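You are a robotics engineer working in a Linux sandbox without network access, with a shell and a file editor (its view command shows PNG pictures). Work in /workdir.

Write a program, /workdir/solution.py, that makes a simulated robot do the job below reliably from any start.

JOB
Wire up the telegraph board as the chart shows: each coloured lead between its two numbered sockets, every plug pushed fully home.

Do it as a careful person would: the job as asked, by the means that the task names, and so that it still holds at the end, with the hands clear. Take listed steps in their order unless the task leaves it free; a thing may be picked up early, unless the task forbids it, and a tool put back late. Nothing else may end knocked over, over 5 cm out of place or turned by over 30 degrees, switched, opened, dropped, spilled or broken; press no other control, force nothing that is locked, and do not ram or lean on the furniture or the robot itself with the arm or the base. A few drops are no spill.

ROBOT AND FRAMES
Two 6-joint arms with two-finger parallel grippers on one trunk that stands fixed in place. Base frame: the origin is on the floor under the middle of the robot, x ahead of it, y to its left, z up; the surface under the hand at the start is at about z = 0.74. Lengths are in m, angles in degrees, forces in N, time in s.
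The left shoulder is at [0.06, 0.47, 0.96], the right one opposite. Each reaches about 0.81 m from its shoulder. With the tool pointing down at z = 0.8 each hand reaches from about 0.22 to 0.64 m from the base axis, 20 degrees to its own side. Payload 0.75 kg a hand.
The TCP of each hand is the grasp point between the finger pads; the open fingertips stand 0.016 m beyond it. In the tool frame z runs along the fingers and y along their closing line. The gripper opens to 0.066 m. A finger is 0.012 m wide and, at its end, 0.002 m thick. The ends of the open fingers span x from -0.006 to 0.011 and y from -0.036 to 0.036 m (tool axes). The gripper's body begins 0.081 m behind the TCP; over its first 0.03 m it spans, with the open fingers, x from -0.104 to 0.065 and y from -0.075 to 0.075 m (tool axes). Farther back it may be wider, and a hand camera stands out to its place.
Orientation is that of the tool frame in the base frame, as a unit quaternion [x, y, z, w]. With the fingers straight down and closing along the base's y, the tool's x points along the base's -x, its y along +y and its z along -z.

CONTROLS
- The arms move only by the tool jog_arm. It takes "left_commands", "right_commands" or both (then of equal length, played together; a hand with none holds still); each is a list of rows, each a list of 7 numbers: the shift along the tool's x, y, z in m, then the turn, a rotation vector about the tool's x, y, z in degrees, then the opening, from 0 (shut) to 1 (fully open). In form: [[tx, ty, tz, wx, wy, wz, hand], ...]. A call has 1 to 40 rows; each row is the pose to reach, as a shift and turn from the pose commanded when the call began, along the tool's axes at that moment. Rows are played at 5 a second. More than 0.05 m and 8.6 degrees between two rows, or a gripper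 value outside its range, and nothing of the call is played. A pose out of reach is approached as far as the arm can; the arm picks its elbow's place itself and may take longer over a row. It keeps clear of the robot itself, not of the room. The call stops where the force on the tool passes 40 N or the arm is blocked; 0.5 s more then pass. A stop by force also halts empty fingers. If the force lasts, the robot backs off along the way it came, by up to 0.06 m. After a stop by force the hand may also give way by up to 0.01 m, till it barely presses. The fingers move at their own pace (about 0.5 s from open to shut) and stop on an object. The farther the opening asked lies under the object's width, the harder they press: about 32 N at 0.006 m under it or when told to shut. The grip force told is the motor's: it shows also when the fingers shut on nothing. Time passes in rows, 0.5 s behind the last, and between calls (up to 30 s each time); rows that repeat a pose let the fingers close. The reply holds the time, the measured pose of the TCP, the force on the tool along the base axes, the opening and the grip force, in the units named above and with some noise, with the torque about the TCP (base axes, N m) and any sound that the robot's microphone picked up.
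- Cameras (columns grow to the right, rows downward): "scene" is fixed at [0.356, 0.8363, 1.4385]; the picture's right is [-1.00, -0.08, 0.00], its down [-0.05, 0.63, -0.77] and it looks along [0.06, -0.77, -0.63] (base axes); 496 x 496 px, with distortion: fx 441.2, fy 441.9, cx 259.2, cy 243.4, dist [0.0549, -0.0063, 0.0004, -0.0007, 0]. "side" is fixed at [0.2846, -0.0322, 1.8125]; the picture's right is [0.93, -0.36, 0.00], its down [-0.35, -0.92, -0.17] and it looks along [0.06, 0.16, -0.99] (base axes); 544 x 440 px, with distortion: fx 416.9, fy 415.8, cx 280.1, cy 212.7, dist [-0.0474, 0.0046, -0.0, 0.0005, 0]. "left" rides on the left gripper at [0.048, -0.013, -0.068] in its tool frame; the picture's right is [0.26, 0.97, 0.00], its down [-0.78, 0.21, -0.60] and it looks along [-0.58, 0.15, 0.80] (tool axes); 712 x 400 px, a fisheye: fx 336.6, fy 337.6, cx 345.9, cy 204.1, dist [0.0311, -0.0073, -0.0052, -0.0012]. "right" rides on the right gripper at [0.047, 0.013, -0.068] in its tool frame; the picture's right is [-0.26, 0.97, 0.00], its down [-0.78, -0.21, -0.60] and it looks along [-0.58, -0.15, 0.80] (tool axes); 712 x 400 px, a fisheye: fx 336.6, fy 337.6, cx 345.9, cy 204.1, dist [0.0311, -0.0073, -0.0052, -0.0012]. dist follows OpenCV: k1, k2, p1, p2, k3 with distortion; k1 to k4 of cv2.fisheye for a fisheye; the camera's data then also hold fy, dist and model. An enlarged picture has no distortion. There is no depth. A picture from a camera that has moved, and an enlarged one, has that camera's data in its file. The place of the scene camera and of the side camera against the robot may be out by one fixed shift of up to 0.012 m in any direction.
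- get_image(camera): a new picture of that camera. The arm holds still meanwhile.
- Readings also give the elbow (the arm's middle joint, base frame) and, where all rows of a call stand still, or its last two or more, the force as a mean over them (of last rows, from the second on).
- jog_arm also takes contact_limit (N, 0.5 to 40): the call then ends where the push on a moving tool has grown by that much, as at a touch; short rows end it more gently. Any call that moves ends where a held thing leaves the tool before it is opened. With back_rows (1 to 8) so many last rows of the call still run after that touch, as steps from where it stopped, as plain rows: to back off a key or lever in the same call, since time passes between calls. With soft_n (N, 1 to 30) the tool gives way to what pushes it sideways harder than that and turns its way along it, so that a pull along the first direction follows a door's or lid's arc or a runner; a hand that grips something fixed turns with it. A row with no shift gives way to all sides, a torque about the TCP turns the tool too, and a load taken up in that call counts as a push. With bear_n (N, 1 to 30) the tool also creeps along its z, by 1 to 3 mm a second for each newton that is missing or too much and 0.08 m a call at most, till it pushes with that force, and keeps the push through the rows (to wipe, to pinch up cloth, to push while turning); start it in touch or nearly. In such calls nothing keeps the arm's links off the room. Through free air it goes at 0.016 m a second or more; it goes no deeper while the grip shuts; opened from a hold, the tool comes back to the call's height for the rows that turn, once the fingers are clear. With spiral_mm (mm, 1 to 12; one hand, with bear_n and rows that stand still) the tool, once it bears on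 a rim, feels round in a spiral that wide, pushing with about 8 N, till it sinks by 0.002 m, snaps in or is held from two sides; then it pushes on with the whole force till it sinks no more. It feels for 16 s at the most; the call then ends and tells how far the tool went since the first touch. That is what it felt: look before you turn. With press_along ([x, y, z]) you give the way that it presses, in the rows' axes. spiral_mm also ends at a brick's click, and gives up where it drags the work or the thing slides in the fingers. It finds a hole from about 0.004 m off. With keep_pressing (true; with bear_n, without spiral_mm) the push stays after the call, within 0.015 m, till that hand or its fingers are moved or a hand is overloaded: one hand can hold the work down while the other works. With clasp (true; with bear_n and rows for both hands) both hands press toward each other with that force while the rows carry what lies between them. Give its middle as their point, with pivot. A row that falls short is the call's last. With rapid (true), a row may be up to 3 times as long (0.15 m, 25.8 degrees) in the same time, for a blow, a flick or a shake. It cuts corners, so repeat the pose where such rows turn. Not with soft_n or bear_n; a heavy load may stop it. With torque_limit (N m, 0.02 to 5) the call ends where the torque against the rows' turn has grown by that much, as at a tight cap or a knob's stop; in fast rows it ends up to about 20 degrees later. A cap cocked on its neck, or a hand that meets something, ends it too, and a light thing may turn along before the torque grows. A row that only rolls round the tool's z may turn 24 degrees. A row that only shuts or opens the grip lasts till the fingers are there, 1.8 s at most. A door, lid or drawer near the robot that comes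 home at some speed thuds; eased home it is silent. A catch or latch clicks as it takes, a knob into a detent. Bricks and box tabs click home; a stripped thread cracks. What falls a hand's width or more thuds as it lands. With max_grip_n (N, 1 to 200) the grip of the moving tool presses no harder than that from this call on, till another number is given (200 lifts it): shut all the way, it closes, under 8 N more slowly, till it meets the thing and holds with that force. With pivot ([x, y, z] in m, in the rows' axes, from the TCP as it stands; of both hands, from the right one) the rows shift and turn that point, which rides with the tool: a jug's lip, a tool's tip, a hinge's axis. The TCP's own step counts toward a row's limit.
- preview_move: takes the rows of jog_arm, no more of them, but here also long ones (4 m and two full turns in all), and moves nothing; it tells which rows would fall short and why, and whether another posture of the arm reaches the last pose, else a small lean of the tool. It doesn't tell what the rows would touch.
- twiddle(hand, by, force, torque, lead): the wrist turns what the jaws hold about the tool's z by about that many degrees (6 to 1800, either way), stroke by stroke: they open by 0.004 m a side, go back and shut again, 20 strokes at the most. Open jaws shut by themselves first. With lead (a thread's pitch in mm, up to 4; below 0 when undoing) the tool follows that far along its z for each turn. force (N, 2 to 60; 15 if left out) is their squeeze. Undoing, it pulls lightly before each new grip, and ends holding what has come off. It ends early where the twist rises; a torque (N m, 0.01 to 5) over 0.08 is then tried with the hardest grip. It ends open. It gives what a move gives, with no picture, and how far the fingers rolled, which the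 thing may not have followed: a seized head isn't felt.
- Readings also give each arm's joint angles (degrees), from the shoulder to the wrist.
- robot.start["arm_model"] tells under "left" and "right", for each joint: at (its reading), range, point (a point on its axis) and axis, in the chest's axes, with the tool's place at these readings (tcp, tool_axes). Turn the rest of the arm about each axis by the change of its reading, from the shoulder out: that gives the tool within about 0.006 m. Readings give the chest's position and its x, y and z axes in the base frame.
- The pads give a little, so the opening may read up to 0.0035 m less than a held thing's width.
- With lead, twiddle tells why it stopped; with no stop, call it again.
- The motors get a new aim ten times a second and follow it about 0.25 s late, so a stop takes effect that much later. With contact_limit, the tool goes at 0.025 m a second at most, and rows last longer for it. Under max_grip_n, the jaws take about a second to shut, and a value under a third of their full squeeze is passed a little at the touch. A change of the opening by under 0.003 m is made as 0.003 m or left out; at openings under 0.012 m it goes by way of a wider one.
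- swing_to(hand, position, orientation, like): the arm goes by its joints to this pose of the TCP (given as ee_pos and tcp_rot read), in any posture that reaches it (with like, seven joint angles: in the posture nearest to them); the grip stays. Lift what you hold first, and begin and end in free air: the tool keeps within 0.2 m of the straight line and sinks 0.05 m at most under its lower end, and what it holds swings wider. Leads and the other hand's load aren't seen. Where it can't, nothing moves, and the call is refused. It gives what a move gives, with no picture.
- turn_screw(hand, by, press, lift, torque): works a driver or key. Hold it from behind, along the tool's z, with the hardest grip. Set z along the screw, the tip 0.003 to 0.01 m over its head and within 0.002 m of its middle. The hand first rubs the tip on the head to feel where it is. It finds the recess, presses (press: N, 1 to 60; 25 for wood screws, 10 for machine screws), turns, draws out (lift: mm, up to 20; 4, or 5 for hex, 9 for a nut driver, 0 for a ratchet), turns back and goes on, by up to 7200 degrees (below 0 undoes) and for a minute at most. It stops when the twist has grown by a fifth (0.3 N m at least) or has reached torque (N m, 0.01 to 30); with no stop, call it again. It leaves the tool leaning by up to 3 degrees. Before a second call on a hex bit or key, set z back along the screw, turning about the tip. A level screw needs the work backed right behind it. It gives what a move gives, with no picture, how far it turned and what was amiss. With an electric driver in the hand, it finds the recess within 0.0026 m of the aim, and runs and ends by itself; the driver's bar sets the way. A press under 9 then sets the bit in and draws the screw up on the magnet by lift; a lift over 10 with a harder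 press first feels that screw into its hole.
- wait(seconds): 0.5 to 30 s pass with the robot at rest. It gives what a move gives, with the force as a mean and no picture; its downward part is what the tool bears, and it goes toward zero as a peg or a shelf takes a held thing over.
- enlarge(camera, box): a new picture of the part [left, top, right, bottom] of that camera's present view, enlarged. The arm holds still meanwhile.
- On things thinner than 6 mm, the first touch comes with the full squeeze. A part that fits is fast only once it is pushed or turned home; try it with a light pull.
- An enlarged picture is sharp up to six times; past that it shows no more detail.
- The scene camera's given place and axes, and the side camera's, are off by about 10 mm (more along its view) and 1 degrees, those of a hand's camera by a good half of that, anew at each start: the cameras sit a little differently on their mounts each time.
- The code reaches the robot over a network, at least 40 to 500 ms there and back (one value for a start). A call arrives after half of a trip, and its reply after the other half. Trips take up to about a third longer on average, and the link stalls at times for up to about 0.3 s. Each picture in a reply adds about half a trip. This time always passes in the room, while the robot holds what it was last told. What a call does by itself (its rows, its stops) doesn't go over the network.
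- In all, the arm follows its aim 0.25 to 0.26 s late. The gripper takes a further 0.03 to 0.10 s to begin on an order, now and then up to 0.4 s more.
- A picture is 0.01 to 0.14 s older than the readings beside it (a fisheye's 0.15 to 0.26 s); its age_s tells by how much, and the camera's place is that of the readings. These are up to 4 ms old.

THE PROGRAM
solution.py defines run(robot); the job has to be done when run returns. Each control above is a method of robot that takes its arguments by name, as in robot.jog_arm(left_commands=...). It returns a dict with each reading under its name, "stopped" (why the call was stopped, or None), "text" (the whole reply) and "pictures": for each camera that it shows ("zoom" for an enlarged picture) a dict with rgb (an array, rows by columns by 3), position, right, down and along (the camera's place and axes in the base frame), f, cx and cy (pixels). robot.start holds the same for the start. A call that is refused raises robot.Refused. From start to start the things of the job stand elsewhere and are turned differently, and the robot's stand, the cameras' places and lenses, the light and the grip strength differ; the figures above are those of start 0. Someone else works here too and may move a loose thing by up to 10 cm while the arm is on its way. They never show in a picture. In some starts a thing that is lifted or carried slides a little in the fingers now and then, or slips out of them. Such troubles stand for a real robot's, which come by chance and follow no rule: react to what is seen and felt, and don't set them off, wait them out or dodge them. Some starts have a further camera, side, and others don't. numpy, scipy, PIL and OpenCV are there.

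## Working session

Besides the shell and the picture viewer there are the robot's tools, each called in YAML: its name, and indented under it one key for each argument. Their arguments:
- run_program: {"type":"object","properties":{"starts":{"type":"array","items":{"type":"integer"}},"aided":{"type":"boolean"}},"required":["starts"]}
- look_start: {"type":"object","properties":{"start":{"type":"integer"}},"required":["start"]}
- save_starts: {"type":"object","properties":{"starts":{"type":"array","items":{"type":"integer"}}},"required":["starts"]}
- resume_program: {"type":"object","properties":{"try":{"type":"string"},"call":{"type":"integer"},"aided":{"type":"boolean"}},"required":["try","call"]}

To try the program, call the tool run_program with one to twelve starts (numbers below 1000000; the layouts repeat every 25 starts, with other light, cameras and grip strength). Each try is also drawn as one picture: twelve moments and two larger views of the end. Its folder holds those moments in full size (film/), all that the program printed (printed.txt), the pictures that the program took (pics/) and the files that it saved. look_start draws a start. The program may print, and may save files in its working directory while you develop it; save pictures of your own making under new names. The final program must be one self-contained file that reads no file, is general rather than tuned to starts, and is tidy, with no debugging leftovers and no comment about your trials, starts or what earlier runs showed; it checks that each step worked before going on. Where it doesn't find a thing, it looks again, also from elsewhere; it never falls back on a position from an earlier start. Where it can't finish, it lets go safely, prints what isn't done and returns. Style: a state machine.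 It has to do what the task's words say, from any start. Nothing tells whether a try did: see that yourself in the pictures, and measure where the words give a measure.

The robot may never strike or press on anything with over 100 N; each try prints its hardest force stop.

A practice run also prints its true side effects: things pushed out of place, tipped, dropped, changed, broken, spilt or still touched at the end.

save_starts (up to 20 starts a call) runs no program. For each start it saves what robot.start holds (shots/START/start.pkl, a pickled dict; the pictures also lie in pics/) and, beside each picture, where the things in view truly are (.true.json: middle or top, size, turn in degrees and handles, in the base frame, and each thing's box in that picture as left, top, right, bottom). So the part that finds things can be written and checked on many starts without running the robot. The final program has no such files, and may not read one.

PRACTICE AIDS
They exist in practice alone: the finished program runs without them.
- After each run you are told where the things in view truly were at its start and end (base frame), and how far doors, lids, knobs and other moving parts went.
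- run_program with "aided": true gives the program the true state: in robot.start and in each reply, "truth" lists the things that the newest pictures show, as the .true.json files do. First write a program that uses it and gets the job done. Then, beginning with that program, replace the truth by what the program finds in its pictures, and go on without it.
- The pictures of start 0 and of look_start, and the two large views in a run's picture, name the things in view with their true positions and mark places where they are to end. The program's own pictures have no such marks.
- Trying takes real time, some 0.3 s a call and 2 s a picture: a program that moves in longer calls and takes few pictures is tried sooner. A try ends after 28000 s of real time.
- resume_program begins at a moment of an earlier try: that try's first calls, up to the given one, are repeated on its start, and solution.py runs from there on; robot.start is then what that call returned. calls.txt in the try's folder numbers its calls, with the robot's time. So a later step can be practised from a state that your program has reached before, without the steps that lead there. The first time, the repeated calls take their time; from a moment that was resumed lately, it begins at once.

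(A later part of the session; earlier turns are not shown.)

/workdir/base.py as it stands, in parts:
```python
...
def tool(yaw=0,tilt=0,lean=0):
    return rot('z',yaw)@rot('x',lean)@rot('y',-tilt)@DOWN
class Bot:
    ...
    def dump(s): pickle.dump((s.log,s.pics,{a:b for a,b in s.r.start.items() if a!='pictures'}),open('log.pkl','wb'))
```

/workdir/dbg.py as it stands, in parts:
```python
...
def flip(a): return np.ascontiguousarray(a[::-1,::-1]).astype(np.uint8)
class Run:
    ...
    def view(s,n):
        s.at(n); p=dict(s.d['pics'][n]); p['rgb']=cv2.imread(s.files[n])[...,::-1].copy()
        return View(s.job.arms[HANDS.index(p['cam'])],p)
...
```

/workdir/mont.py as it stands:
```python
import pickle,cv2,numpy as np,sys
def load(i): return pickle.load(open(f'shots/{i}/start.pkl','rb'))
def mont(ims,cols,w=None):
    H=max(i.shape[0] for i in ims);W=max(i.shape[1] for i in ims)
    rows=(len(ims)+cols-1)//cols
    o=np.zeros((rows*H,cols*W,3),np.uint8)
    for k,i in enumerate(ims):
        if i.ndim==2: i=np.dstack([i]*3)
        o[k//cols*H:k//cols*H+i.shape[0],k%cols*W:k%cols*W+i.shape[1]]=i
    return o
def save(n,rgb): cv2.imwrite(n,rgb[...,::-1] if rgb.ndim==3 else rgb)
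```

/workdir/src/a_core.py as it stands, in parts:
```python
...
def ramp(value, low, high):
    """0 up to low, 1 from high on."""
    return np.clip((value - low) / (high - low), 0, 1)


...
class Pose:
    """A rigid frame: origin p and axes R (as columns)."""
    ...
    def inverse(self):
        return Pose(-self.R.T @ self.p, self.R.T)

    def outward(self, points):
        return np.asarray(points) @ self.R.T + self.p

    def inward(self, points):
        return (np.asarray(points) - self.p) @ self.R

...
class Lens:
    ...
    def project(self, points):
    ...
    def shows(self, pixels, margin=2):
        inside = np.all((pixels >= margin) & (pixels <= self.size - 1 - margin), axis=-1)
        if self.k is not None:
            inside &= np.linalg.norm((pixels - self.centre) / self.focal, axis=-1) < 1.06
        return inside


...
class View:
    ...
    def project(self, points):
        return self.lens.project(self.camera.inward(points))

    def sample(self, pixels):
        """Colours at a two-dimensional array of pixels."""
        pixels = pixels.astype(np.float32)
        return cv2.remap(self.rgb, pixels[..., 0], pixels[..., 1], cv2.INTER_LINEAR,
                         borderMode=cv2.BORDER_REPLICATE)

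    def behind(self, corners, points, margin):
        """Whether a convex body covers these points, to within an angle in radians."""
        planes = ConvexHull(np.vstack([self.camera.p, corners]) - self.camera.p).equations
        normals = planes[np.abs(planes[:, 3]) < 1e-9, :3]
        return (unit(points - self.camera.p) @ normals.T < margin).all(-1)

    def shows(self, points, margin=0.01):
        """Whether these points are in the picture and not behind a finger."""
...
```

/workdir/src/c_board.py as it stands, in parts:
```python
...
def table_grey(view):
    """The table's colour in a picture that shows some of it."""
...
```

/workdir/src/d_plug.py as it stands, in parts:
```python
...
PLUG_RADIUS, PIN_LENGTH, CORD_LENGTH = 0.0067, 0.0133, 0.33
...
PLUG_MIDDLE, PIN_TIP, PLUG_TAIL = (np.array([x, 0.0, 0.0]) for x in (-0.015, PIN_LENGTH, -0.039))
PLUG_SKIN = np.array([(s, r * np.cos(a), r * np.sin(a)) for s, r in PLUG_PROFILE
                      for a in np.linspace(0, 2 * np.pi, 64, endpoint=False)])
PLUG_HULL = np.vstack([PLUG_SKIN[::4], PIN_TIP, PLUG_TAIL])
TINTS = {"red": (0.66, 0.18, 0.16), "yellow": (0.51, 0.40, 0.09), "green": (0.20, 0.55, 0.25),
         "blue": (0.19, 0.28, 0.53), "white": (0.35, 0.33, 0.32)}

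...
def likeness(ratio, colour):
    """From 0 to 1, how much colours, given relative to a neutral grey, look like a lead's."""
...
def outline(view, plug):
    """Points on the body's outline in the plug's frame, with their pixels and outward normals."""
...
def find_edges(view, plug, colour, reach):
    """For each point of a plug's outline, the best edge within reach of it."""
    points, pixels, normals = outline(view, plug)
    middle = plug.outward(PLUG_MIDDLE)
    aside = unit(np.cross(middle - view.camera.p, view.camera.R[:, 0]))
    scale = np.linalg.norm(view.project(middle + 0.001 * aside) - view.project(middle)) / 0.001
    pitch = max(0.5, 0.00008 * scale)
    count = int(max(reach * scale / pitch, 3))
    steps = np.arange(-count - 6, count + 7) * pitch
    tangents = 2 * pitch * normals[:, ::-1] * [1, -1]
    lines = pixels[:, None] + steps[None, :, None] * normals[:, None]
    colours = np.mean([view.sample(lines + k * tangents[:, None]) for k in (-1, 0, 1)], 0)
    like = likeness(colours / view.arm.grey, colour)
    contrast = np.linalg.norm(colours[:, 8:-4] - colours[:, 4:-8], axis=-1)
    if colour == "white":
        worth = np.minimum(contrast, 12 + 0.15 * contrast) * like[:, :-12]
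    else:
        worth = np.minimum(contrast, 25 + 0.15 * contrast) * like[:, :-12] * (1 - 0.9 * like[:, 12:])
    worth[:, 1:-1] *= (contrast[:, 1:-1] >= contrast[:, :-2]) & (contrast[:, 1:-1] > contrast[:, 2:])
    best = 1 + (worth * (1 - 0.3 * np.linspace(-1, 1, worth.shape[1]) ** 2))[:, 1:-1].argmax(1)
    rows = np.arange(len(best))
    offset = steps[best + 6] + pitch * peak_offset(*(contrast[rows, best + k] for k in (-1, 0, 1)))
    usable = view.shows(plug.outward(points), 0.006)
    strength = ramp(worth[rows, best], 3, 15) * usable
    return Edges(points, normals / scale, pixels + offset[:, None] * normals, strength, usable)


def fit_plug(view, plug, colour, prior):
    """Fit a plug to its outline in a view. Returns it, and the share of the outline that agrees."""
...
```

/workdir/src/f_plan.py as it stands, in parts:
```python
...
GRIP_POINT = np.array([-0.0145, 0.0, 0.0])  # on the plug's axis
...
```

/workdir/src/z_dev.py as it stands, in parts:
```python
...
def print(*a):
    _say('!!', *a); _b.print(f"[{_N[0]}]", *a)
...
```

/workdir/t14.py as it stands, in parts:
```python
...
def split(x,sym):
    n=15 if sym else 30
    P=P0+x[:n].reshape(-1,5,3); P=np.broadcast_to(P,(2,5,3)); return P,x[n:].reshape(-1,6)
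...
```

View /workdir/v/s.png

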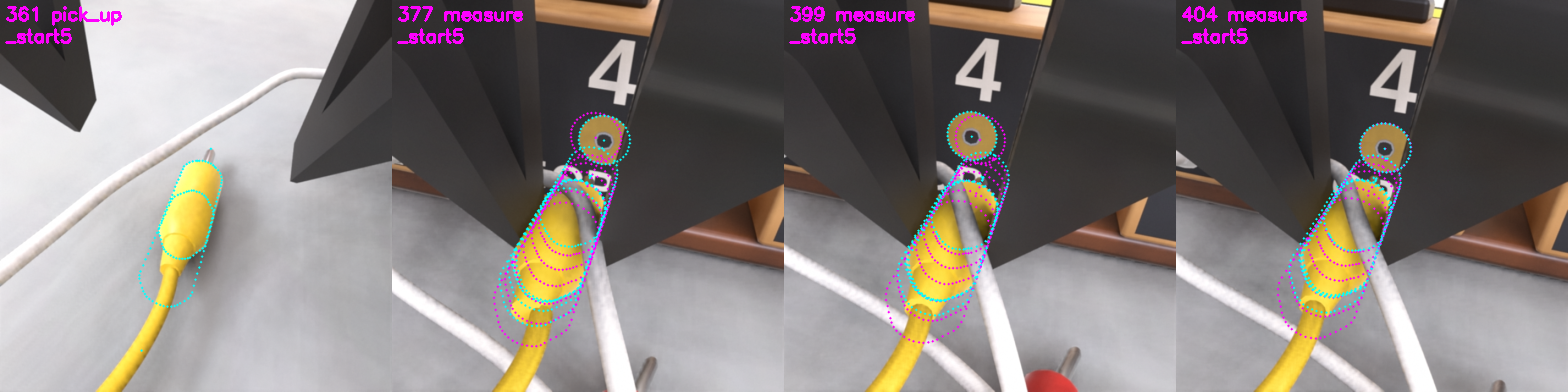

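```bash
cd /workdir && cat t26.py; cat dbg.py | head -60; python3 t26.py 020_start5 370 435 478; python3 t26.py 020_start0 56 124 155 364
```

```text
from dbg import *
np.set_printoptions(precision=1,suppress=True,linewidth=190,floatmode='fixed',sign=' ')
R=Run(sys.argv[1])
for a in sys.argv[2:]:
    g=int(a); m=max(n for n in R.files if n<g); v=R.view(m); arm=v.arm
    notes=sorted(R.notes[m],key=lambda x:-x[4]); plug=Pose(*notes[0][3])
    for n in range(m,g+1):
        R.at(n); P=plug.inverse()@arm.pose; print(n,R.log[n][5],1000*P.outward(PAD_END),'yaw %.1f'%heading_of(np.cross(P.R[:,1],UP)),'q',np.degrees(arm.q),'F',arm.force.round(),arm.width)
import sys,time,glob,pickle,os
exec(''.join(open(f).read() for f in sorted(glob.glob('/workdir/src/[a-w]_*.py'))))
from mont import *
np.set_printoptions(precision=1,suppress=True,linewidth=220)
class Fake: pass
def flip(a): return np.ascontiguousarray(a[::-1,::-1]).astype(np.uint8)
class Run:
    def __init__(s,name):
        s.dir=sorted(glob.glob(f'/workdir/runs/{name}*'))[0]; s.d=pickle.load(open(s.dir+'/log.pkl','rb'))
        r=Fake(); r.start=s.d['start']; s.job=Job(r); s.log={l[0]:l for l in s.d['log']}
        files=[f for f in sorted(glob.glob(s.dir+'/pics/*.png'),key=lambda f:int(os.path.basename(f).split('_')[0])) if not os.path.basename(f).startswith('000')]
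        s.files=dict(zip(sorted(s.d['pics']),files[-len(s.d['pics']):])); s.notes=s.d['notes']
    def at(s,n):
        k=max(k for k in s.d['snap'] if k<n); name,d=s.d['snap'][k]; j=s.job
        j.board.adopt(d['values']); j.link.readings.update(s.log[n][3]); j.wiring=d['wiring']; j.colour=d['colour']; j.seated=d['seated']
        j.table.clutter=cv2.resize(d['clutter'], j.table.SIZE[::-1]).astype(np.float32)/255
        for a,(g,l,o) in zip(j.arms,d['arms']): a.grey=g; a.read_joints()
        j.arm=d['arm'] and j.arms[HANDS.index(d['arm'])]
        return d
    def view(s,n):
        s.at(n); p=dict(s.d['pics'][n]); p['rgb']=cv2.imread(s.files[n])[...,::-1].copy()
        return View(s.job.arms[HANDS.index(p['cam'])],p)
    def draw(s,n,scale=1.0):
        v=s.view(n); im=v.rgb.astype(np.uint8).copy()
        for note in s.notes.get(n,[]):
            if note[0]=='push': continue
            kind,colour,g,r,ag=note
            for P,c in ((g,(255,0,255)),(r,(0,255,255))):
                if not P or (kind=='lying' and P is g): continue
                P=Pose(*P)
                if kind=='ring':
                    a=np.linspace(0,6.283,40); px=v.project(P.outward(RING_RADIUS*np.stack([0*a,np.cos(a),np.sin(a)],1))); px=np.vstack([px,v.project(P.p)])
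                else: px=np.vstack([outline(v,P)[1][::2],v.project(P.outward(PIN_TIP))])
                for q in px: cv2.circle(im,tuple(int(round(x)) for x in q),2 if v.lens.k is None else 0,c,-1)
        im=flip(im)
        if scale!=1: im=cv2.resize(im,None,fx=scale,fy=scale,interpolation=cv2.INTER_AREA)
        cv2.putText(im,f'{n} {s.log[n][5]}',(5,20),0,0.6,(255,0,255),2); return im
if __name__=='__main__':
    R=Run(sys.argv[1]); ns=[]
    for a in sys.argv[4:]:
        if a.isdigit(): ns.append(int(a))
        elif '-' in a: lo,hi=map(int,a.split('-')); ns+=[n for n in R.files if lo<=n<=hi]
        else: ns+=[n for n in R.files if R.log[n][5]==a]
    save('/workdir/v/s.png',mont([R.draw(n,float(sys.argv[3])) for n in ns],int(sys.argv[2])))
361 pick_up [-24.5   2.1  30.7] yaw 0.1 q [ 27.8  35.8  93.5 -22.7  63.5 129.6] F [-1.0  2.0 -3.0] 0.0499
362 move [-20.2   0.3  13.2] yaw 0.2 q [ 27.0  37.7  94.0 -23.0  60.8 129.9] F [-2.0  1.0 -3.0] 0.0277
363 nudge [-17.5  -0.3   8.9] yaw 0.0 q [ 26.7  38.1  94.2 -23.4  60.0 129.9] F [-2.0  1.0 -3.0] 0.0277
364 nudge [-15.8  -1.0   3.4] yaw 0.2 q [ 26.5  38.8  94.3 -23.6  59.2 130.2] F [-3.0  2.0 -3.0] 0.0277
365 nudge [-14.3  -0.2  -3.0] yaw 0.0 q [ 26.4  39.5  94.6 -23.9  58.4 130.4] F [-1.0  1.0 -3.0] 0.0277
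366 nudge [-13.9  -0.4  -3.9] yaw 0.0 q [ 26.3  39.5  94.7 -23.9  58.1 130.5] F [-2.0  2.0 -5.0] 0.0281
367 nudge [-13.9  -0.5  -3.9] yaw 0.0 q [ 26.3  39.5  94.7 -23.9  58.1 130.5] F [-2.0  2.0 -7.0] 0.0281
368 nudge [-14.0  -0.6  -4.0] yaw 0.0 q [ 26.3  39.5  94.7 -23.9  58.1 130.5] F [ -2.0   4.0 -11.0] 0.0281
369 relax [-14.0  -0.3  -3.9] yaw -0.3 q [ 26.4  39.5  94.7 -23.9  58.2 130.2] F [ 8.0 -2.0 -5.0] 0.0281
370 set_fingers [-13.3  -0.9  -3.8] yaw -0.2 q [ 26.4  39.6  94.7 -24.3  58.2 130.6] F [ 2.0  0.0 -2.0] 0.0117
425 pick_up [-29.9  -3.4  32.6] yaw -0.1 q [ 38.7  34.3  96.0  27.7  42.0 -82.2] F [ 6.0 -5.0 -2.0] 0.0499
426 move [-19.4   1.1  12.5] yaw -0.0 q [ 39.6  38.1  93.5  28.2  40.5 -82.1] F [ 6.0 -4.0 -3.0] 0.0281
427 nudge [-17.6   0.9   7.4] yaw 0.1 q [ 39.8  38.8  93.3  28.6  40.0 -82.3] F [ 6.0 -5.0 -3.0] 0.0281
428 nudge [-15.1   0.6   0.8] yaw -0.0 q [ 40.1  39.8  93.0  28.9  39.4 -82.6] F [ 6.0 -5.0 -4.0] 0.0281
429 nudge [-13.7  -0.0  -3.1] yaw -0.0 q [ 40.3  40.3  92.9  29.2  38.9 -82.7] F [ 5.0 -5.0 -4.0] 0.0281
430 nudge [-13.0   1.4  -3.0] yaw 0.2 q [ 40.2  40.5  92.6  29.3  38.8 -82.7] F [ 8.0 -9.0 -7.0] 0.0285
431 nudge [-12.9   1.6  -3.0] yaw 0.2 q [ 40.2  40.5  92.6  29.3  38.8 -82.7] F [ 7.0 -9.0 -9.0] 0.0285
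432 nudge [-12.9   1.8  -3.0] yaw 0.2 q [ 40.2  40.5  92.6  29.3  38.9 -82.7] F [  6.0  -8.0 -11.0] 0.0285
433 nudge [-12.4   2.2  -3.0] yaw 0.1 q [ 40.2  40.5  92.5  29.4  38.8 -82.8] F [  6.0  -8.0 -11.0] 0.0289
434 relax [-12.3   2.1  -3.0] yaw 0.0 q [ 40.3  40.6  92.5  29.3  38.8 -82.9] F [ 6.0 -5.0 -6.0] 0.0285
435 set_fingers [-11.8   0.0  -2.9] yaw -0.0 q [ 40.4  40.5  92.6  29.5  39.0 -82.9] F [ 5.0 -5.0 -7.0] 0.0117
460 pick_up [-30.1  -2.8  31.3] yaw -0.4 q [ 40.0  29.5 105.5 -15.6  24.6  28.1] F [ 6.0 -4.0 -3.0] 0.0499
461 move [-21.0   0.9  14.4] yaw 0.2 q [ 39.4  32.8 103.9 -17.3  22.7  29.8] F [ 6.0 -4.0 -4.0] 0.0281
462 nudge [-20.2   0.7  13.9] yaw 0.2 q [ 39.3  32.9 103.8 -17.4  22.5  29.8] F [ 3.0 -4.0 -4.0] 0.0281
463 nudge [-19.2   1.3  13.6] yaw 0.4 q [ 39.3  33.0 103.8 -17.9  22.3  30.4] F [ 2.0 -3.0 -4.0] 0.0281
464 nudge [-17.9   0.8  13.7] yaw 0.5 q [ 39.4  33.0 103.9 -19.0  21.6  31.7] F [-2.0  1.0 -4.0] 0.0281
465 nudge [-18.2   1.1   7.4] yaw 0.7 q [ 39.5  33.9 103.9 -20.0  20.9  32.9] F [-1.0  2.0 -4.0] 0.0281
466 nudge [-18.6   1.1   1.3] yaw 0.5 q [ 39.5  34.7 104.0 -21.0  20.2  33.7] F [ 1.0 -2.0 -6.0] 0.0281
467 nudge [-17.8   0.9  -1.3] yaw 0.6 q [ 39.5  35.2 103.6 -20.9  20.2  33.8] F [  8.0  -7.0 -14.0] 0.0281
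468 nudge [-14.1   0.1  -2.2] yaw 0.7 q [ 39.5  35.7 102.9 -21.6  20.1  34.4] F [ 12.0  -9.0 -20.0] 0.0285
469 nudge [-13.9  -0.0  -2.2] yaw 0.7 q [ 39.6  35.7 102.9 -21.9  20.0  34.8] F [  9.0  -8.0 -20.0] 0.0285
470 nudge [-12.9  -0.5  -2.3] yaw 0.7 q [ 39.5  35.8 102.9 -21.9  19.6  34.9] F [  7.0  -5.0 -20.0] 0.0285
471 nudge [-12.4  -0.5  -2.3] yaw 0.7 q [ 39.6  35.8 103.1 -23.0  19.3  35.9] F [  5.0  -3.0 -20.0] 0.0285
472 relax [-12.2  -0.4  -2.0] yaw 0.5 q [ 39.7  35.8 103.0 -23.8  19.5  36.5] F [  6.0  -3.0 -12.0] 0.0281
473 set_fingers [-10.3   3.3  -1.5] yaw 1.0 q [ 39.4  35.8 103.0 -24.7  19.3  37.3] F [  3.0  -4.0 -10.0] 0.0137
474 set_fingers [-10.4   1.0  -1.6] yaw 0.3 q [ 39.4  35.8 102.8 -23.3  19.3  35.5] F [  3.0  -3.0 -10.0] 0.0207
475 settle [-10.5   1.1  -1.6] yaw 0.1 q [ 39.4  35.8 102.9 -23.0  19.2  35.0] F [ 1.0 -1.0 -5.0] 0.0207
476 settle [-11.4   1.1  -0.9] yaw 0.5 q [ 39.4  35.7 102.9 -22.8  19.6  35.2] F [-2.0  1.0  0.0] 0.0207
477 settle [-11.8   1.4  -0.7] yaw 0.4 q [ 39.5  35.6 102.9 -23.2  19.8  35.5] F [-1.0 -0.0  0.0] 0.0207
478 set_fingers [-12.1   2.6  -0.2] yaw 0.7 q [ 39.5  35.5 102.9 -23.4  20.2  35.8] F [-0.0 -1.0 -1.0] 0.0125
51 pick_up [-30.1   9.0  33.6] yaw 0.7 q [ 55.7  52.2  60.9 -15.5  46.9  59.1] F [ 4.0 -4.0 -2.0] 0.0499
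52 move [-22.0   2.2  14.7] yaw 0.4 q [ 55.4  56.1  57.2 -15.3  46.1  58.7] F [ 6.0 -9.0 -3.0] 0.0281
53 nudge [-17.0   0.6   9.5] yaw 0.1 q [ 55.1  57.4  55.6 -15.2  45.9  58.2] F [  7.0 -11.0  -2.0] 0.0281
54 nudge [-15.6   1.7   3.0] yaw 0.1 q [ 54.9  58.5  54.6 -14.7  46.3  57.5] F [ 7.0 -9.0 -4.0] 0.0281
55 nudge [-13.7  -0.3  -1.8] yaw -0.0 q [ 54.9  59.6  53.4 -14.7  46.2  57.4] F [  7.0 -10.0  -1.0] 0.0281
56 set_fingers [-12.9  -0.1  -1.4] yaw -0.0 q [ 54.9  59.6  53.3 -15.1  46.2  57.6] F [ 1.0 -1.0 -1.0] 0.0118
115 pick_up [-30.7 -47.7  36.2] yaw -7.2 q [ 45.0  33.9  96.0 -10.8  29.5  21.3] F [ 5.0 -5.0 -3.0] 0.0499
116 move [-21.2 -52.9   9.5] yaw -6.3 q [ 45.6  38.8  93.1 -14.1  27.9  25.6] F [ 5.0 -5.0 -3.0] 0.0278
117 nudge [-19.6 -53.3   3.9] yaw -6.4 q [ 45.6  39.7  92.6 -14.3  27.5  25.6] F [ 4.0 -4.0 -3.0] 0.0278
118 nudge [-17.1 -52.9  -0.7] yaw -6.3 q [ 45.5  40.6  92.0 -14.5  27.1  25.9] F [ 6.0 -4.0 -3.0] 0.0278
119 nudge [-14.9 -53.7  -3.3] yaw -6.7 q [ 45.4  41.2  91.3 -14.4  27.1  25.3] F [ 9.0 -8.0 -8.0] 0.0276
120 nudge [-14.6 -53.8  -3.3] yaw -6.7 q [ 45.4  41.3  91.3 -14.3  27.1  25.3] F [ 7.0 -8.0 -8.0] 0.0276
121 nudge [-14.4 -53.9  -3.4] yaw -6.7 q [ 45.4  41.3  91.4 -14.3  26.9  25.3] F [  8.0  -9.0 -11.0] 0.0276
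122 nudge [-14.0 -54.2  -3.4] yaw -6.8 q [ 45.4  41.3  91.3 -14.5  26.8  25.3] F [  7.0  -6.0 -11.0] 0.0276
123 relax [-12.6 -54.7  -3.2] yaw -6.8 q [ 45.5  41.3  91.4 -15.0  26.3  25.9] F [ 2.0 -2.0 -3.0] 0.0278
124 set_fingers [-12.9 -54.9  -3.4] yaw -6.9 q [ 45.5  41.4  91.3 -14.8  26.4  25.6] F [ 4.0 -4.0 -3.0] 0.0118
144 pick_up [-30.7  -7.1  26.2] yaw -0.3 q [ 62.8  53.2  60.4 -24.2  63.9 100.7] F [ 6.0 11.0 -2.0] 0.0499
145 move [-20.3  -2.1  14.6] yaw -0.3 q [ 61.6  54.7  59.8 -24.5  61.6 100.6] F [ 5.0 10.0 -2.0] 0.0281
146 nudge [-19.5  -1.7   8.5] yaw -0.2 q [ 61.6  55.6  59.2 -24.5  61.4 100.5] F [ 6.0 10.0 -2.0] 0.0281
147 nudge [-16.8  -0.1   3.2] yaw -0.3 q [ 61.3  56.4  58.7 -24.6  60.8 100.6] F [ 6.0 10.0 -3.0] 0.0281
148 nudge [-13.6   0.9  -1.7] yaw -0.4 q [ 61.0  57.2  58.1 -24.6  60.6 100.5] F [ 7.0 11.0 -4.0] 0.0283
149 nudge [-13.3   2.3  -1.5] yaw -0.2 q [ 61.0  57.2  58.1 -24.7  60.2 100.5] F [ 2.0  1.0 -3.0] 0.0281
150 nudge [-13.1   2.7  -1.6] yaw -0.1 q [ 61.0  57.2  58.2 -25.0  60.0 100.6] F [-3.0 -6.0 -4.0] 0.0283
151 nudge [-13.1   2.6  -1.5] yaw 0.2 q [ 61.0  57.0  58.5 -25.2  59.7 100.6] F [ -4.0 -10.0  -5.0] 0.0278
152 nudge [-13.1   2.6  -1.4] yaw 0.2 q [ 61.1  56.7  59.2 -25.4  59.0 100.9] F [ -4.0 -11.0  -7.0] 0.0278
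153 nudge [-13.2   2.4  -1.3] yaw 0.3 q [ 61.0  56.3  60.1 -25.6  58.2 101.3] F [ -5.0 -11.0  -6.0] 0.0276
154 relax [-13.2   2.5  -1.2] yaw 0.4 q [ 61.1  56.4  59.9 -25.7  58.3 101.2] F [-1.0 -2.0 -5.0] 0.0278
155 set_fingers [-13.2   2.7  -1.1] yaw 0.6 q [ 61.1  56.3  60.1 -25.8  58.1 101.1] F [ 1.0 -2.0 -4.0] 0.012
353 pick_up [-27.9  10.8  27.5] yaw 0.6 q [ 67.4  58.1  50.9 -25.5  73.9 120.1] F [  5.0 -11.0  -2.0] 0.0499
354 move [-23.6   0.4  18.5] yaw -0.1 q [ 66.6  59.1  50.7 -25.9  70.9 119.8] F [-1.0  2.0 -2.0] 0.0278
355 nudge [-21.4   1.8  12.0] yaw -0.2 q [ 66.5  59.2  51.9 -26.0  69.6 120.0] F [-1.0  2.0 -2.0] 0.0278
356 nudge [-19.3   2.7   9.8] yaw -0.3 q [ 66.3  59.2  52.3 -26.1  69.4 120.0] F [-2.0  3.0 -2.0] 0.0278
357 nudge [-15.5   3.5   2.9] yaw -0.0 q [ 66.0  59.9  52.2 -26.1  69.3 120.0] F [  6.0 -11.0  -3.0] 0.0278
358 nudge [-15.9   1.3  -0.8] yaw -0.3 q [ 65.9  60.7  51.3 -26.1  69.2 119.7] F [  7.0 -14.0  -6.0] 0.0281
359 nudge [-16.0  -0.6  -0.9] yaw -0.6 q [ 65.9  61.1  50.6 -26.1  69.3 119.2] F [  8.0 -15.0  -6.0] 0.0283
360 nudge [-16.0  -0.6  -0.9] yaw -0.6 q [ 65.9  61.1  50.6 -26.1  69.3 119.2] F [ 2.0 -1.0 -6.0] 0.0283
361 nudge [-16.0  -0.9  -1.0] yaw -0.8 q [ 65.9  61.1  50.6 -26.2  69.3 119.1] F [ 1.0  4.0 -9.0] 0.0286
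362 nudge [-15.9  -1.0  -1.0] yaw -0.9 q [ 65.9  61.0  50.8 -26.3  69.0 119.1] F [  1.0   4.0 -12.0] 0.0288
363 relax [-16.0  -0.6  -1.0] yaw -1.1 q [ 66.0  61.1  50.6 -26.3  69.3 118.8] F [ 2.0 -1.0 -6.0] 0.0283
364 set_fingers [-16.3  -0.4  -1.0] yaw -1.3 q [ 66.0  61.0  51.0 -26.4  69.0 118.8] F [  5.0 -11.0  -4.0] 0.012
```

```bash
cd /workdir && cat > t27.py <<'EOF'
from dbg import *
np.set_printoptions(precision=2,suppress=True,linewidth=190)
for name in sys.argv[1:]:
    R=Run(name); out=[]
    for n in R.files:
        if R.log[n][5]!='measure': continue
        v=R.view(n); notes=[x for x in R.notes[n] if x[0]=='between_pads']; best=max(notes,key=lambda x:x[4]); plug=Pose(*best[3]); colour=best[1]
        pts=plug.outward(np.stack(np.meshgrid(np.linspace(-0.024,0.0,25),np.linspace(-0.004,0.004,9),0.004),-1)[:,:,0])
        ratio=v.sample(v.project(pts))/v.arm.grey; seen=v.shows(pts)
        sh={c:(likeness(ratio,c)[seen]).mean() for c in TINTS}
        out.append(f"{n} {colour[:3]} own {sh[colour]:.2f} other {max(s for c,s in sh.items() if c!=colour):.2f} seen {seen.mean():.1f} ag {best[4]:.2f}")
    print(name,*out,sep='\n  ')
EOF
python3 t27.py 020_start0 020_start1 020_start2 020_start5
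```

```text
020_start0
  60 whi own 0.98 other 0.00 seen 1.0 ag 0.89
  91 whi own 0.93 other 0.00 seen 1.0 ag 0.87
  160 gre own 0.95 other 0.00 seen 1.0 ag 0.74
  309 blu own 1.00 other 0.00 seen 1.0 ag 0.75
  369 blu own 1.00 other 0.00 seen 1.0 ag 0.72
  406 yel own 1.00 other 0.00 seen 1.0 ag 0.73
  435 yel own 1.00 other 0.00 seen 1.0 ag 0.65
  470 red own 0.99 other 0.00 seen 1.0 ag 0.79
020_start1
  60 whi own 1.00 other 0.00 seen 0.9 ag 0.78
  71 whi own 1.00 other 0.00 seen 0.9 ag 0.82
  102 whi own 0.96 other 0.00 seen 0.8 ag 0.85
  163 gre own 0.89 other 0.02 seen 1.0 ag 0.73
  197 gre own 0.67 other 0.03 seen 1.0 ag 0.69
  228 blu own 0.99 other 0.00 seen 1.0 ag 0.76
  293 blu own 1.00 other 0.00 seen 0.8 ag 0.73
  330 yel own 1.00 other 0.00 seen 0.9 ag 0.76
  369 yel own 0.94 other 0.00 seen 0.7 ag 0.47
  400 yel own 0.99 other 0.00 seen 0.8 ag 0.75
  432 red own 0.99 other 0.00 seen 0.8 ag 0.76
  466 red own 1.00 other 0.00 seen 0.5 ag 0.72
020_start2
  91 whi own 0.98 other 0.00 seen 1.0 ag 0.86
  122 whi own 0.90 other 0.00 seen 1.0 ag 0.79
  185 gre own 0.92 other 0.00 seen 1.0 ag 0.71
  219 gre own 0.79 other 0.00 seen 1.0 ag 0.66
  268 blu own 1.00 other 0.00 seen 1.0 ag 0.77
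  352 blu own 0.99 other 0.00 seen 1.0 ag 0.74
  389 yel own 1.00 other 0.00 seen 1.0 ag 0.67
  419 yel own 1.00 other 0.00 seen 1.0 ag 0.61
  450 red own 0.99 other 0.00 seen 1.0 ag 0.78
  500 red own 0.99 other 0.00 seen 1.0 ag 0.77
020_start5
  58 whi own 1.00 other 0.00 seen 1.0 ag 0.86
  93 whi own 0.99 other 0.00 seen 1.0 ag 0.83
  163 gre own 0.94 other 0.01 seen 1.0 ag 0.73
  194 gre own 0.92 other 0.00 seen 1.0 ag 0.77
  224 blu own 0.99 other 0.00 seen 1.0 ag 0.76
  301 blu own 1.00 other 0.00 seen 1.0 ag 0.76
  337 yel own 1.00 other 0.00 seen 1.0 ag 0.72
  377 yel own 0.64 other 0.15 seen 1.0 ag 0.67
  399 yel own 0.58 other 0.26 seen 1.0 ag 0.72
  404 yel own 0.59 other 0.25 seen 1.0 ag 0.70
  439 red own 0.99 other 0.00 seen 1.0 ag 0.79
  482 red own 0.20 other 0.29 seen 1.0 ag 0.31
  516 red own 0.98 other 0.00 seen 1.0 ag 0.62
```

```bash
cd /workdir && cat > t28.py <<'EOF'
from dbg import *
ims=[]
for a in sys.argv[3:]:
    name,ns=a.split(':'); R=Run(name)
    for n in map(int,ns.split(',')):
        v=R.view(n); notes=[x for x in R.notes[n] if x[0]!='ring']; best=max(notes,key=lambda x:x[4]); plug=Pose(*best[3]); colour=best[1]
        e=find_edges(v,plug,colour,0.0006); g=((v.project(plug.outward(e.points))-e.pixels)*e.normals).sum(1)
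        im=v.rgb.astype(np.uint8).copy()
        for p,q,s,u,gg in zip(v.project(plug.outward(e.points)),e.pixels,e.strength,e.usable,g):
            c=(128,128,128) if not u else (255,0,0) if s<=0.2 else (0,255,0) if abs(gg)<0.0004 else (0,0,255)
            cv2.circle(im,tuple(int(round(x)) for x in p),2,c,-1)
        c=v.project(plug.outward(PLUG_MIDDLE)).astype(int); x0,y0=np.clip(c-220,0,np.array(im.shape[1::-1])-440)
        im=flip(im[y0:y0+440,x0:x0+440]); s=float(sys.argv[2]); im=cv2.resize(im,None,fx=s,fy=s); cv2.putText(im,f'{name[-7:]} {n} {best[4]:.2f}',(5,20),0,0.6,(255,0,255),2); ims.append(im)
save('/workdir/v/s.png',mont(ims,int(sys.argv[1])))
EOF
python3 t28.py 3 1.15 020_start1:369,197 020_start2:419 020_start0:421,452,435
```

```text
(no output)
```

View /workdir/v/s.png

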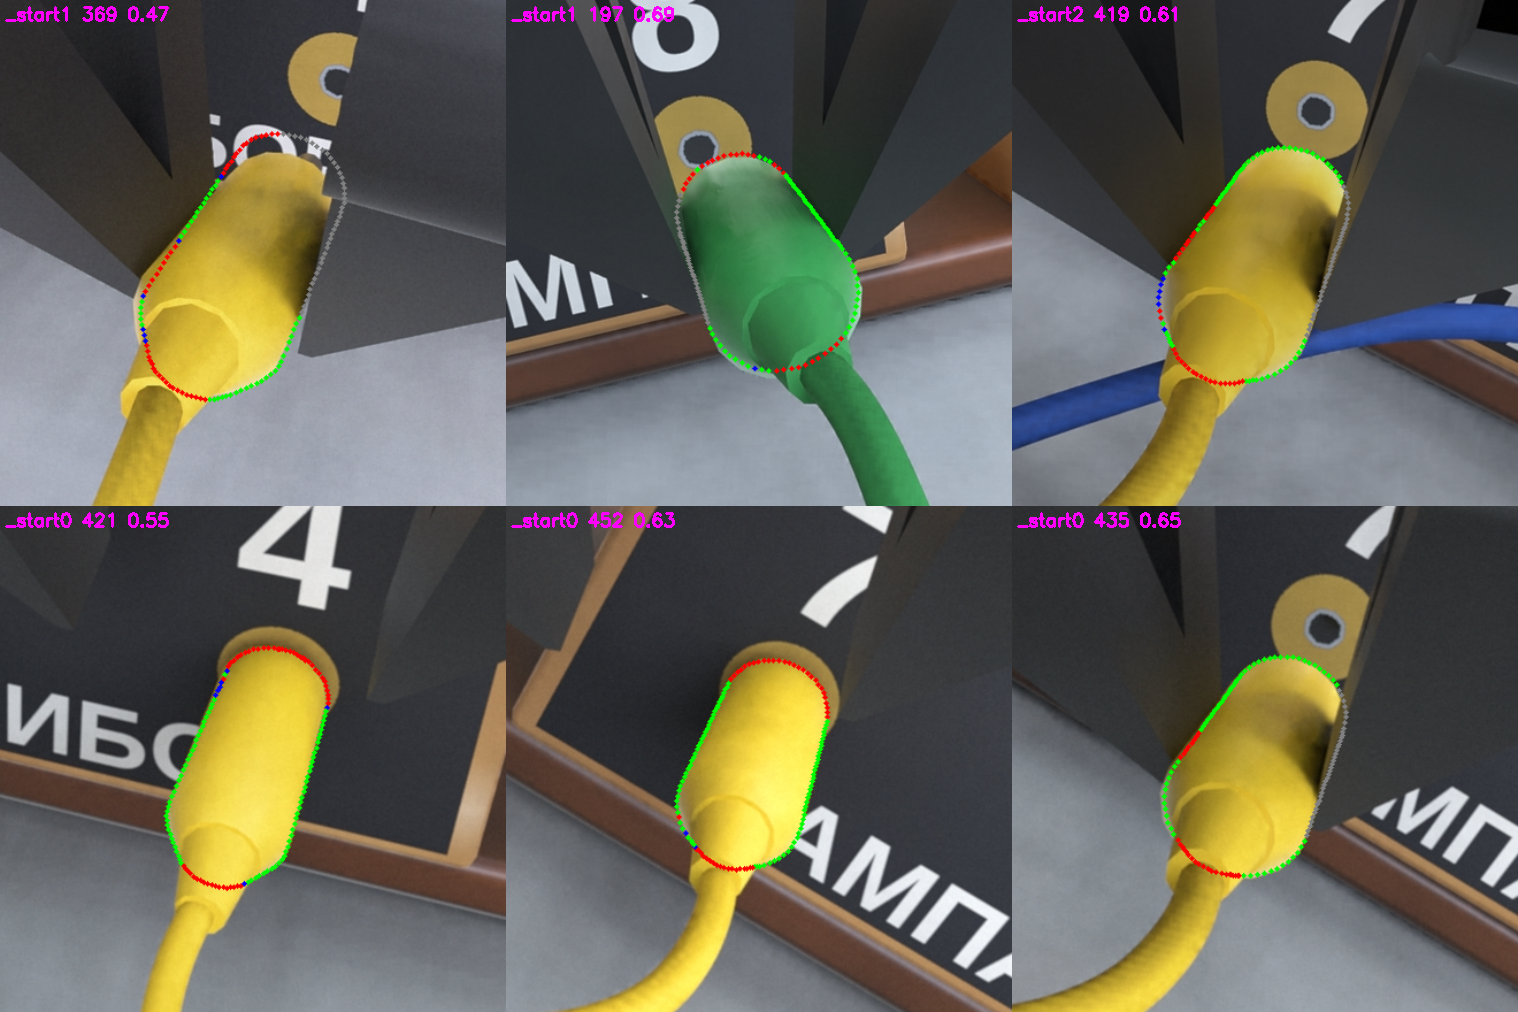

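```bash
cd /workdir && cp -r src old/src_020 && python3 - <<'EOF'
import re
p='src/d_plug.py'; s=open(p).read()
s=s.replace('''PLUG_HULL = np.vstack([PLUG_SKIN[::4], PIN_TIP, PLUG_TAIL])
''','''PLUG_HULL = np.vstack([PLUG_SKIN[::4], PIN_TIP, PLUG_TAIL])
SLEEVE = np.vstack([PLUG_SKIN[-64::4] * [1, 0.9, 0.9], PLUG_SKIN[-64::4] * [1.3, 0.7, 0.7]])  # round the cord's end
''')
s=s.replace('''        worth = np.minimum(contrast, 25 + 0.15 * contrast) * like[:, :-12] * (1 - 0.9 * like[:, 12:])
''','''        bright = colours.sum(-1) + 1
        goes_on = like[:, 12:] * ramp(bright[:, 12:] / bright[:, :-12], 0.7, 0.9)
        worth = np.minimum(contrast, 25 + 0.15 * contrast) * like[:, :-12] * (1 - 0.9 * goes_on)
''')
s=s.replace('''    usable = view.shows(plug.outward(points), 0.006)
''','''    usable = view.shows(plug.outward(points), 0.006) & ~view.behind(plug.outward(SLEEVE), plug.outward(points), 0)
''')
open(p,'w').write(s)
EOF
cat > t29.py <<'EOF'
from dbg import *
kinds=sys.argv[1].split(',')
for name in sys.argv[2:]:
    R=Run(name); out={k:[] for k in kinds}
    for n in R.files:
        for kind in kinds:
            notes=[x for x in R.notes.get(n,[]) if x[0]==kind]
            if not notes or kind=='lying' and R.log[n][5]!='pick_up': continue
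            v=R.view(n); best=max(notes,key=lambda x:x[4]); old=Pose(*best[3]); colour=best[1]; fits=[]
            for x in notes:
                g=Pose(*x[2])
                if kind=='between_pads':
                    expected=v.tool.inverse()@g
                    def prior(plug):
                        now = v.tool.inverse() @ plug
                        shift = now.outward(GRIP_POINT) - expected.outward(GRIP_POINT)
                        return [*(shift / [0.002, 0.0003, 0.002]), *(expected.R.T @ now.R[:, 0])[1:] / [0.01, 0.05]]
                elif kind=='in_socket':
                    socket=Pose(*notes[0][2])
                    def prior(plug): return [*socket.inward(plug.p)[1:] / 0.0001, *(socket.R.T @ plug.R[:, 0])[1:] / 0.03]
                else:
                    def prior(plug): return [(plug.outward(PLUG_MIDDLE)[2] - R.job.board.table - PLUG_RADIUS) / 0.001, plug.R[2, 0] / 0.015]
                fits.append(fit_plug(v,g,colour,prior))
            new,ag=max(fits,key=lambda f:f[1])
            if kind=='in_socket': out[kind].append(f"{colour[0]} {best[4]:.2f}>{ag:.2f} {-1000*socket.inward(old.p)[0]:.1f}>{-1000*socket.inward(new.p)[0]:.1f} ({sorted(f[1] for f in fits)[0]:.2f})")
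            else: out[kind].append(f"{n}{colour[0]} {best[4]:.2f}>{ag:.2f} {1000*old.inward(new.outward(PIN_TIP))-1000*PIN_TIP}")
    for k in kinds: print(name,k,' | '.join(out[k]))
EOF
python3 t29.py between_pads,in_socket 020_start0 020_start1 020_start2 020_start5
```

```text
020_start0 between_pads 60w 0.89>0.99 [ 0. -0. -0.] | 91w 0.87>0.94 [-0.  0.  0.] | 160g 0.74>0.94 [ 0.   0.  -0.1] | 309b 0.75>1.00 [-0. -0. -0.] | 369b 0.72>1.00 [-1.2 -0.1  0.3] | 406y 0.73>0.99 [ 2.3  0.3 -0.5] | 435y 0.65>0.93 [-3.4 -0.3  0.4] | 470r 0.79>1.00 [-0.1  0.  -0.1]
020_start0 in_socket w 0.91>1.00 -0.4>-0.3 (1.00) | w 0.91>0.99 1.1>1.1 (0.99) | g 0.85>0.97 -0.0>-0.0 (0.97) | b 0.86>0.99 1.2>1.2 (0.99) | b 0.86>1.00 -0.6>-0.6 (1.00) | y 0.55>0.97 0.8>0.6 (0.96) | y 0.63>0.98 1.4>1.2 (0.97) | r 0.86>1.00 0.1>0.1 (1.00) | w 0.90>1.00 -0.1>-0.1 (1.00) | r 0.85>0.99 -0.2>-0.2 (0.99) | w 0.91>1.00 1.0>1.0 (1.00) | y 0.55>0.95 0.8>0.8 (0.74) | b 0.74>0.83 1.7>1.6 (0.82) | y 0.64>0.99 0.9>0.8 (0.95) | b 0.84>0.97 0.9>0.9 (0.97) | g 0.82>0.93 -0.2>-0.2 (0.92)
020_start1 between_pads 60w 0.78>1.00 [ 1.5  0.1 -0.9] | 71w 0.82>1.00 [-0.5 -0.1  0.1] | 102w 0.85>1.00 [ 0. -0. -0.] | 163g 0.73>0.89 [ 0.2  0.1 -0.3] | 197g 0.69>0.78 [0.1 0.  0. ] | 228b 0.76>1.00 [ 0.1 -0.  -0.1] | 293b 0.73>1.00 [-0.1 -0.   0. ] | 330y 0.76>0.92 [ 0.1 -0.  -0.1] | 369y 0.47>0.62 [-0.3  0.   0.5] | 400y 0.75>0.98 [-1.4 -0.2  0.2] | 432r 0.76>1.00 [-0.5 -0.1  0.2] | 466r 0.72>0.98 [-0.7 -0.1  0.3]
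020_start1 in_socket w 0.83>0.91 0.4>0.4 (0.91) | w 0.88>0.96 1.2>1.2 (0.96) | g 0.88>0.99 0.5>0.5 (0.98) | g 0.79>0.97 1.3>1.2 (0.94) | b 0.83>0.95 -0.3>-0.2 (0.95) | b 0.86>0.99 -0.3>-0.3 (0.98) | y 0.55>0.88 -0.6>-0.4 (0.77) | y 0.57>0.94 0.2>0.4 (0.73) | r 0.71>0.81 1.9>1.8 (0.81) | r 0.84>0.98 -0.0>-0.1 (0.98) | w 0.86>0.95 0.7>0.7 (0.95) | r 0.86>1.00 -0.2>-0.2 (0.98) | w 0.91>1.00 0.9>0.9 (1.00) | y 0.62>0.97 0.7>0.8 (0.72) | r 0.84>0.99 1.1>1.1 (0.98) | b 0.86>1.00 -0.1>-0.1 (0.99) | y 0.59>0.97 -3.9>-0.5 (0.77) | g 0.54>0.68 0.7>0.7 (0.68) | b 0.86>1.00 0.1>0.2 (1.00) | g 0.84>0.99 -0.3>-0.3 (0.99)
020_start2 between_pads 91w 0.86>1.00 [ 0.  0. -0.] | 122w 0.79>0.92 [ 0.   0.  -0.1] | 185g 0.71>0.85 [ 0.1  0.  -0.1] | 219g 0.66>0.83 [ 1.8 -0.2 -0.6] | 268b 0.77>1.00 [ 0.  -0.  -0.1] | 352b 0.74>1.00 [ 0.8  0.1 -0.3] | 389y 0.67>1.00 [-1.  -0.1  0. ] | 419y 0.61>0.93 [ 1.5  0.2 -0.7] | 450r 0.78>0.99 [-0.   0.  -0.1] | 500r 0.77>1.00 [-0.   0.  -0.1]
020_start2 in_socket w 0.86>1.00 0.8>0.8 (1.00) | w 0.89>1.00 -0.2>-0.2 (1.00) | g 0.86>1.00 -0.4>-0.4 (1.00) | g 0.84>0.98 2.0>2.0 (0.98) | g 0.86>1.00 -0.4>-0.4 (0.99) | b 0.86>0.99 -0.2>-0.2 (0.99) | b 0.86>1.00 -0.0>-0.0 (1.00) | y 0.60>1.00 0.3>0.3 (1.00) | y 0.64>1.00 0.2>0.4 (1.00) | r 0.86>1.00 -0.0>-0.0 (1.00) | r 0.85>0.98 0.8>0.8 (0.97) | w 0.87>1.00 0.9>0.9 (1.00) | r 0.86>0.97 1.0>1.0 (0.97) | w 0.88>1.00 -0.2>-0.2 (1.00) | y 0.61>1.00 1.1>1.2 (1.00) | r 0.87>1.00 0.4>0.5 (1.00) | b 0.86>1.00 -0.1>-0.1 (1.00) | y 0.65>1.00 1.0>1.0 (1.00) | g 0.72>0.89 -0.2>-0.2 (0.89) | b 0.86>1.00 0.2>0.2 (1.00) | g 0.86>1.00 -0.2>-0.1 (1.00)
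020_start5 between_pads 58w 0.86>1.00 [ 0.1  0.  -0.1] | 93w 0.83>1.00 [-0. -0. -0.] | 163g 0.73>0.90 [-0.9  0.1  0.1] | 194g 0.77>0.94 [ 0.1 -0.  -0.1] | 224b 0.76>1.00 [-0.  0. -0.] | 301b 0.76>0.99 [ 0.3  0.  -0.1] | 337y 0.72>0.95 [ 1.8  0.2 -0.7] | 377y 0.67>0.87 [ 0.9  0.2 -0. ] | 399y 0.72>0.87 [-0.6 -0.1  0. ] | 404y 0.70>0.88 [-0.7 -0.1  0.1] | 439r 0.79>0.99 [ 0.1  0.  -0.1] | 482r 0.31>0.32 [ 3.4 -0.  -1.9] | 516r 0.62>0.90 [ 1.3  0.1 -0.7]
020_start5 in_socket w 0.86>1.00 -0.7>-0.7 (1.00) | w 0.89>1.00 -0.3>-0.3 (1.00) | g 0.84>0.97 1.2>1.2 (0.97) | g 0.84>0.99 1.8>1.8 (0.96) | b 0.73>0.83 0.7>0.6 (0.83) | b 0.84>0.98 -0.4>-0.4 (0.98) | y 0.64>1.00 -0.8>-0.4 (0.86) | y 0.63>0.85 -0.6>-0.5 (0.85) | r 0.81>0.95 0.4>0.4 (0.93) | r 0.85>0.97 2.6>2.5 (0.95) | r 0.84>0.95 0.6>0.7 (0.95) | w 0.88>1.00 -0.2>-0.2 (1.00) | r 0.84>0.95 0.5>0.6 (0.95) | w 0.90>1.00 1.0>0.9 (1.00) | y 0.61>0.99 -0.1>-0.0 (0.74) | r 0.83>0.97 0.2>0.2 (0.96) | b 0.88>1.00 1.4>1.4 (1.00) | y 0.63>0.98 0.2>0.2 (0.95) | g 0.85>0.91 2.3>2.1 (0.90) | b 0.84>0.97 -0.2>-0.2 (0.97) | g 0.84>0.97 1.7>1.5 (0.97)
```

```bash
cd /workdir && cat > t30.py <<'EOF'
from dbg import *
rows=[]
for name in sys.argv[1:]:
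    R=Run(name)
    for n in R.files:
        notes=[x for x in R.notes.get(n,[]) if x[0]=='lying']
        if not notes: continue
        v=R.view(n)
        if v.lens.k is not None: v.arm.grey=table_grey(v)
        for x in notes:
            g=Pose(*x[2]); old=Pose(*x[3])
            def prior(plug): return [(plug.outward(PLUG_MIDDLE)[2] - R.job.board.table - PLUG_RADIUS) / 0.001, plug.R[2, 0] / 0.015]
            new,ag=fit_plug(v,g,x[1],prior)
            rows.append((name,n,R.log[n][5],x[1],x[4],ag,1000*np.linalg.norm(new.p-old.p),(new.p,new.R)))
pickle.dump(rows,open('v/rows.pkl','wb'))
for c in ('pick_up','look_at'):
    for col in TINTS:
        a=np.array([r[4:7] for r in rows if r[2]==c and r[3]==col]); print(c,col,len(a),'new hist',np.histogram(a[:,1],np.arange(0,1.11,0.1))[0],'old',np.histogram(a[:,0],np.arange(0,1.11,0.1))[0],'moved>1mm',(a[:,2]>1).sum())
EOF
python3 t30.py 020_start0 020_start1 020_start2 020_start5
```

```text
pick_up red 33 new hist [ 0  2  6  1  1  0  1  1 16  4  1] old [ 0  6  3  0  1  0  4 14  5  0  0] moved>1mm 4
pick_up yellow 20 new hist [0 1 7 0 0 2 1 0 1 1 7] old [0 5 3 0 0 1 0 1 7 2 1] moved>1mm 7
pick_up green 35 new hist [ 0  0  7  3  0  0  0  0  9 15  1] old [ 0  0 10  0  0  0  0 13 11  1  0] moved>1mm 2
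pick_up blue 36 new hist [3 1 8 4 5 0 0 0 6 9 0] old [ 1  5 10  4  1  0  3  5  7  0  0] moved>1mm 13
pick_up white 21 new hist [0 0 0 3 4 1 1 0 0 3 9] old [0 1 1 4 2 1 2 0 7 3 0] moved>1mm 7
look_at red 85 new hist [ 1  7  4  3  3  7 12  8 18 21  1] old [ 1  9  5  4  7 14  5 25 14  1  0] moved>1mm 12
look_at yellow 14 new hist [0 0 1 0 0 0 0 3 1 6 3] old [0 0 1 0 0 1 2 2 8 0 0] moved>1mm 0
look_at green 80 new hist [ 0  0  2  1  4  6 11  9 21 26  0] old [ 0  0  3  2  6 15 14 23 17  0  0] moved>1mm 4
look_at blue 44 new hist [ 2  4  7  4  4  2  0  6 11  4  0] old [ 3  6  6  6  3  0  5 11  4  0  0] moved>1mm 12
look_at white 23 new hist [0 2 1 2 2 2 0 0 2 9 3] old [ 0  0  3  4  2  0  0  3 10  1  0] moved>1mm 1
```

```bash
cd /workdir && cat > t31.py <<'EOF'
from dbg import *
rows=pickle.load(open('v/rows.pkl','rb')); lo,hi=map(float,sys.argv[1:3]); RR={}; ims=[]
for r in sorted(rows,key=lambda r:r[5]):
    if lo<=r[5]<hi:
        R=RR.get(r[0]) or RR.setdefault(r[0],Run(r[0])); v=R.view(r[1]); plug=Pose(*r[7]); px=outline(v,plug)[1]
        c=px.mean(0); h=max(np.abs(px-c).max()*1.9,20); s=85/h
        M=np.array([[-s,0,85+s*c[0]],[0,-s,85+s*c[1]]]); im=cv2.warpAffine(v.rgb.astype(np.uint8),M,(170,170),flags=cv2.INTER_LINEAR)
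        for q in np.vstack([px[::3],v.project(plug.outward(PIN_TIP))])@M[:,:2].T+M[:,2]: cv2.circle(im,tuple(q.round().astype(int).tolist()),0,(0,255,255),-1)
        cv2.putText(im,f'{r[2][0]} {r[3][0]} {r[4]:.2f}>{r[5]:.2f}',(2,12),0,0.45,(255,0,255),1); ims.append(im)
print(len(ims)); save('v/s.png',mont(ims,9))
EOF
python3 t31.py 0.42 0.68
```

```text
58
```

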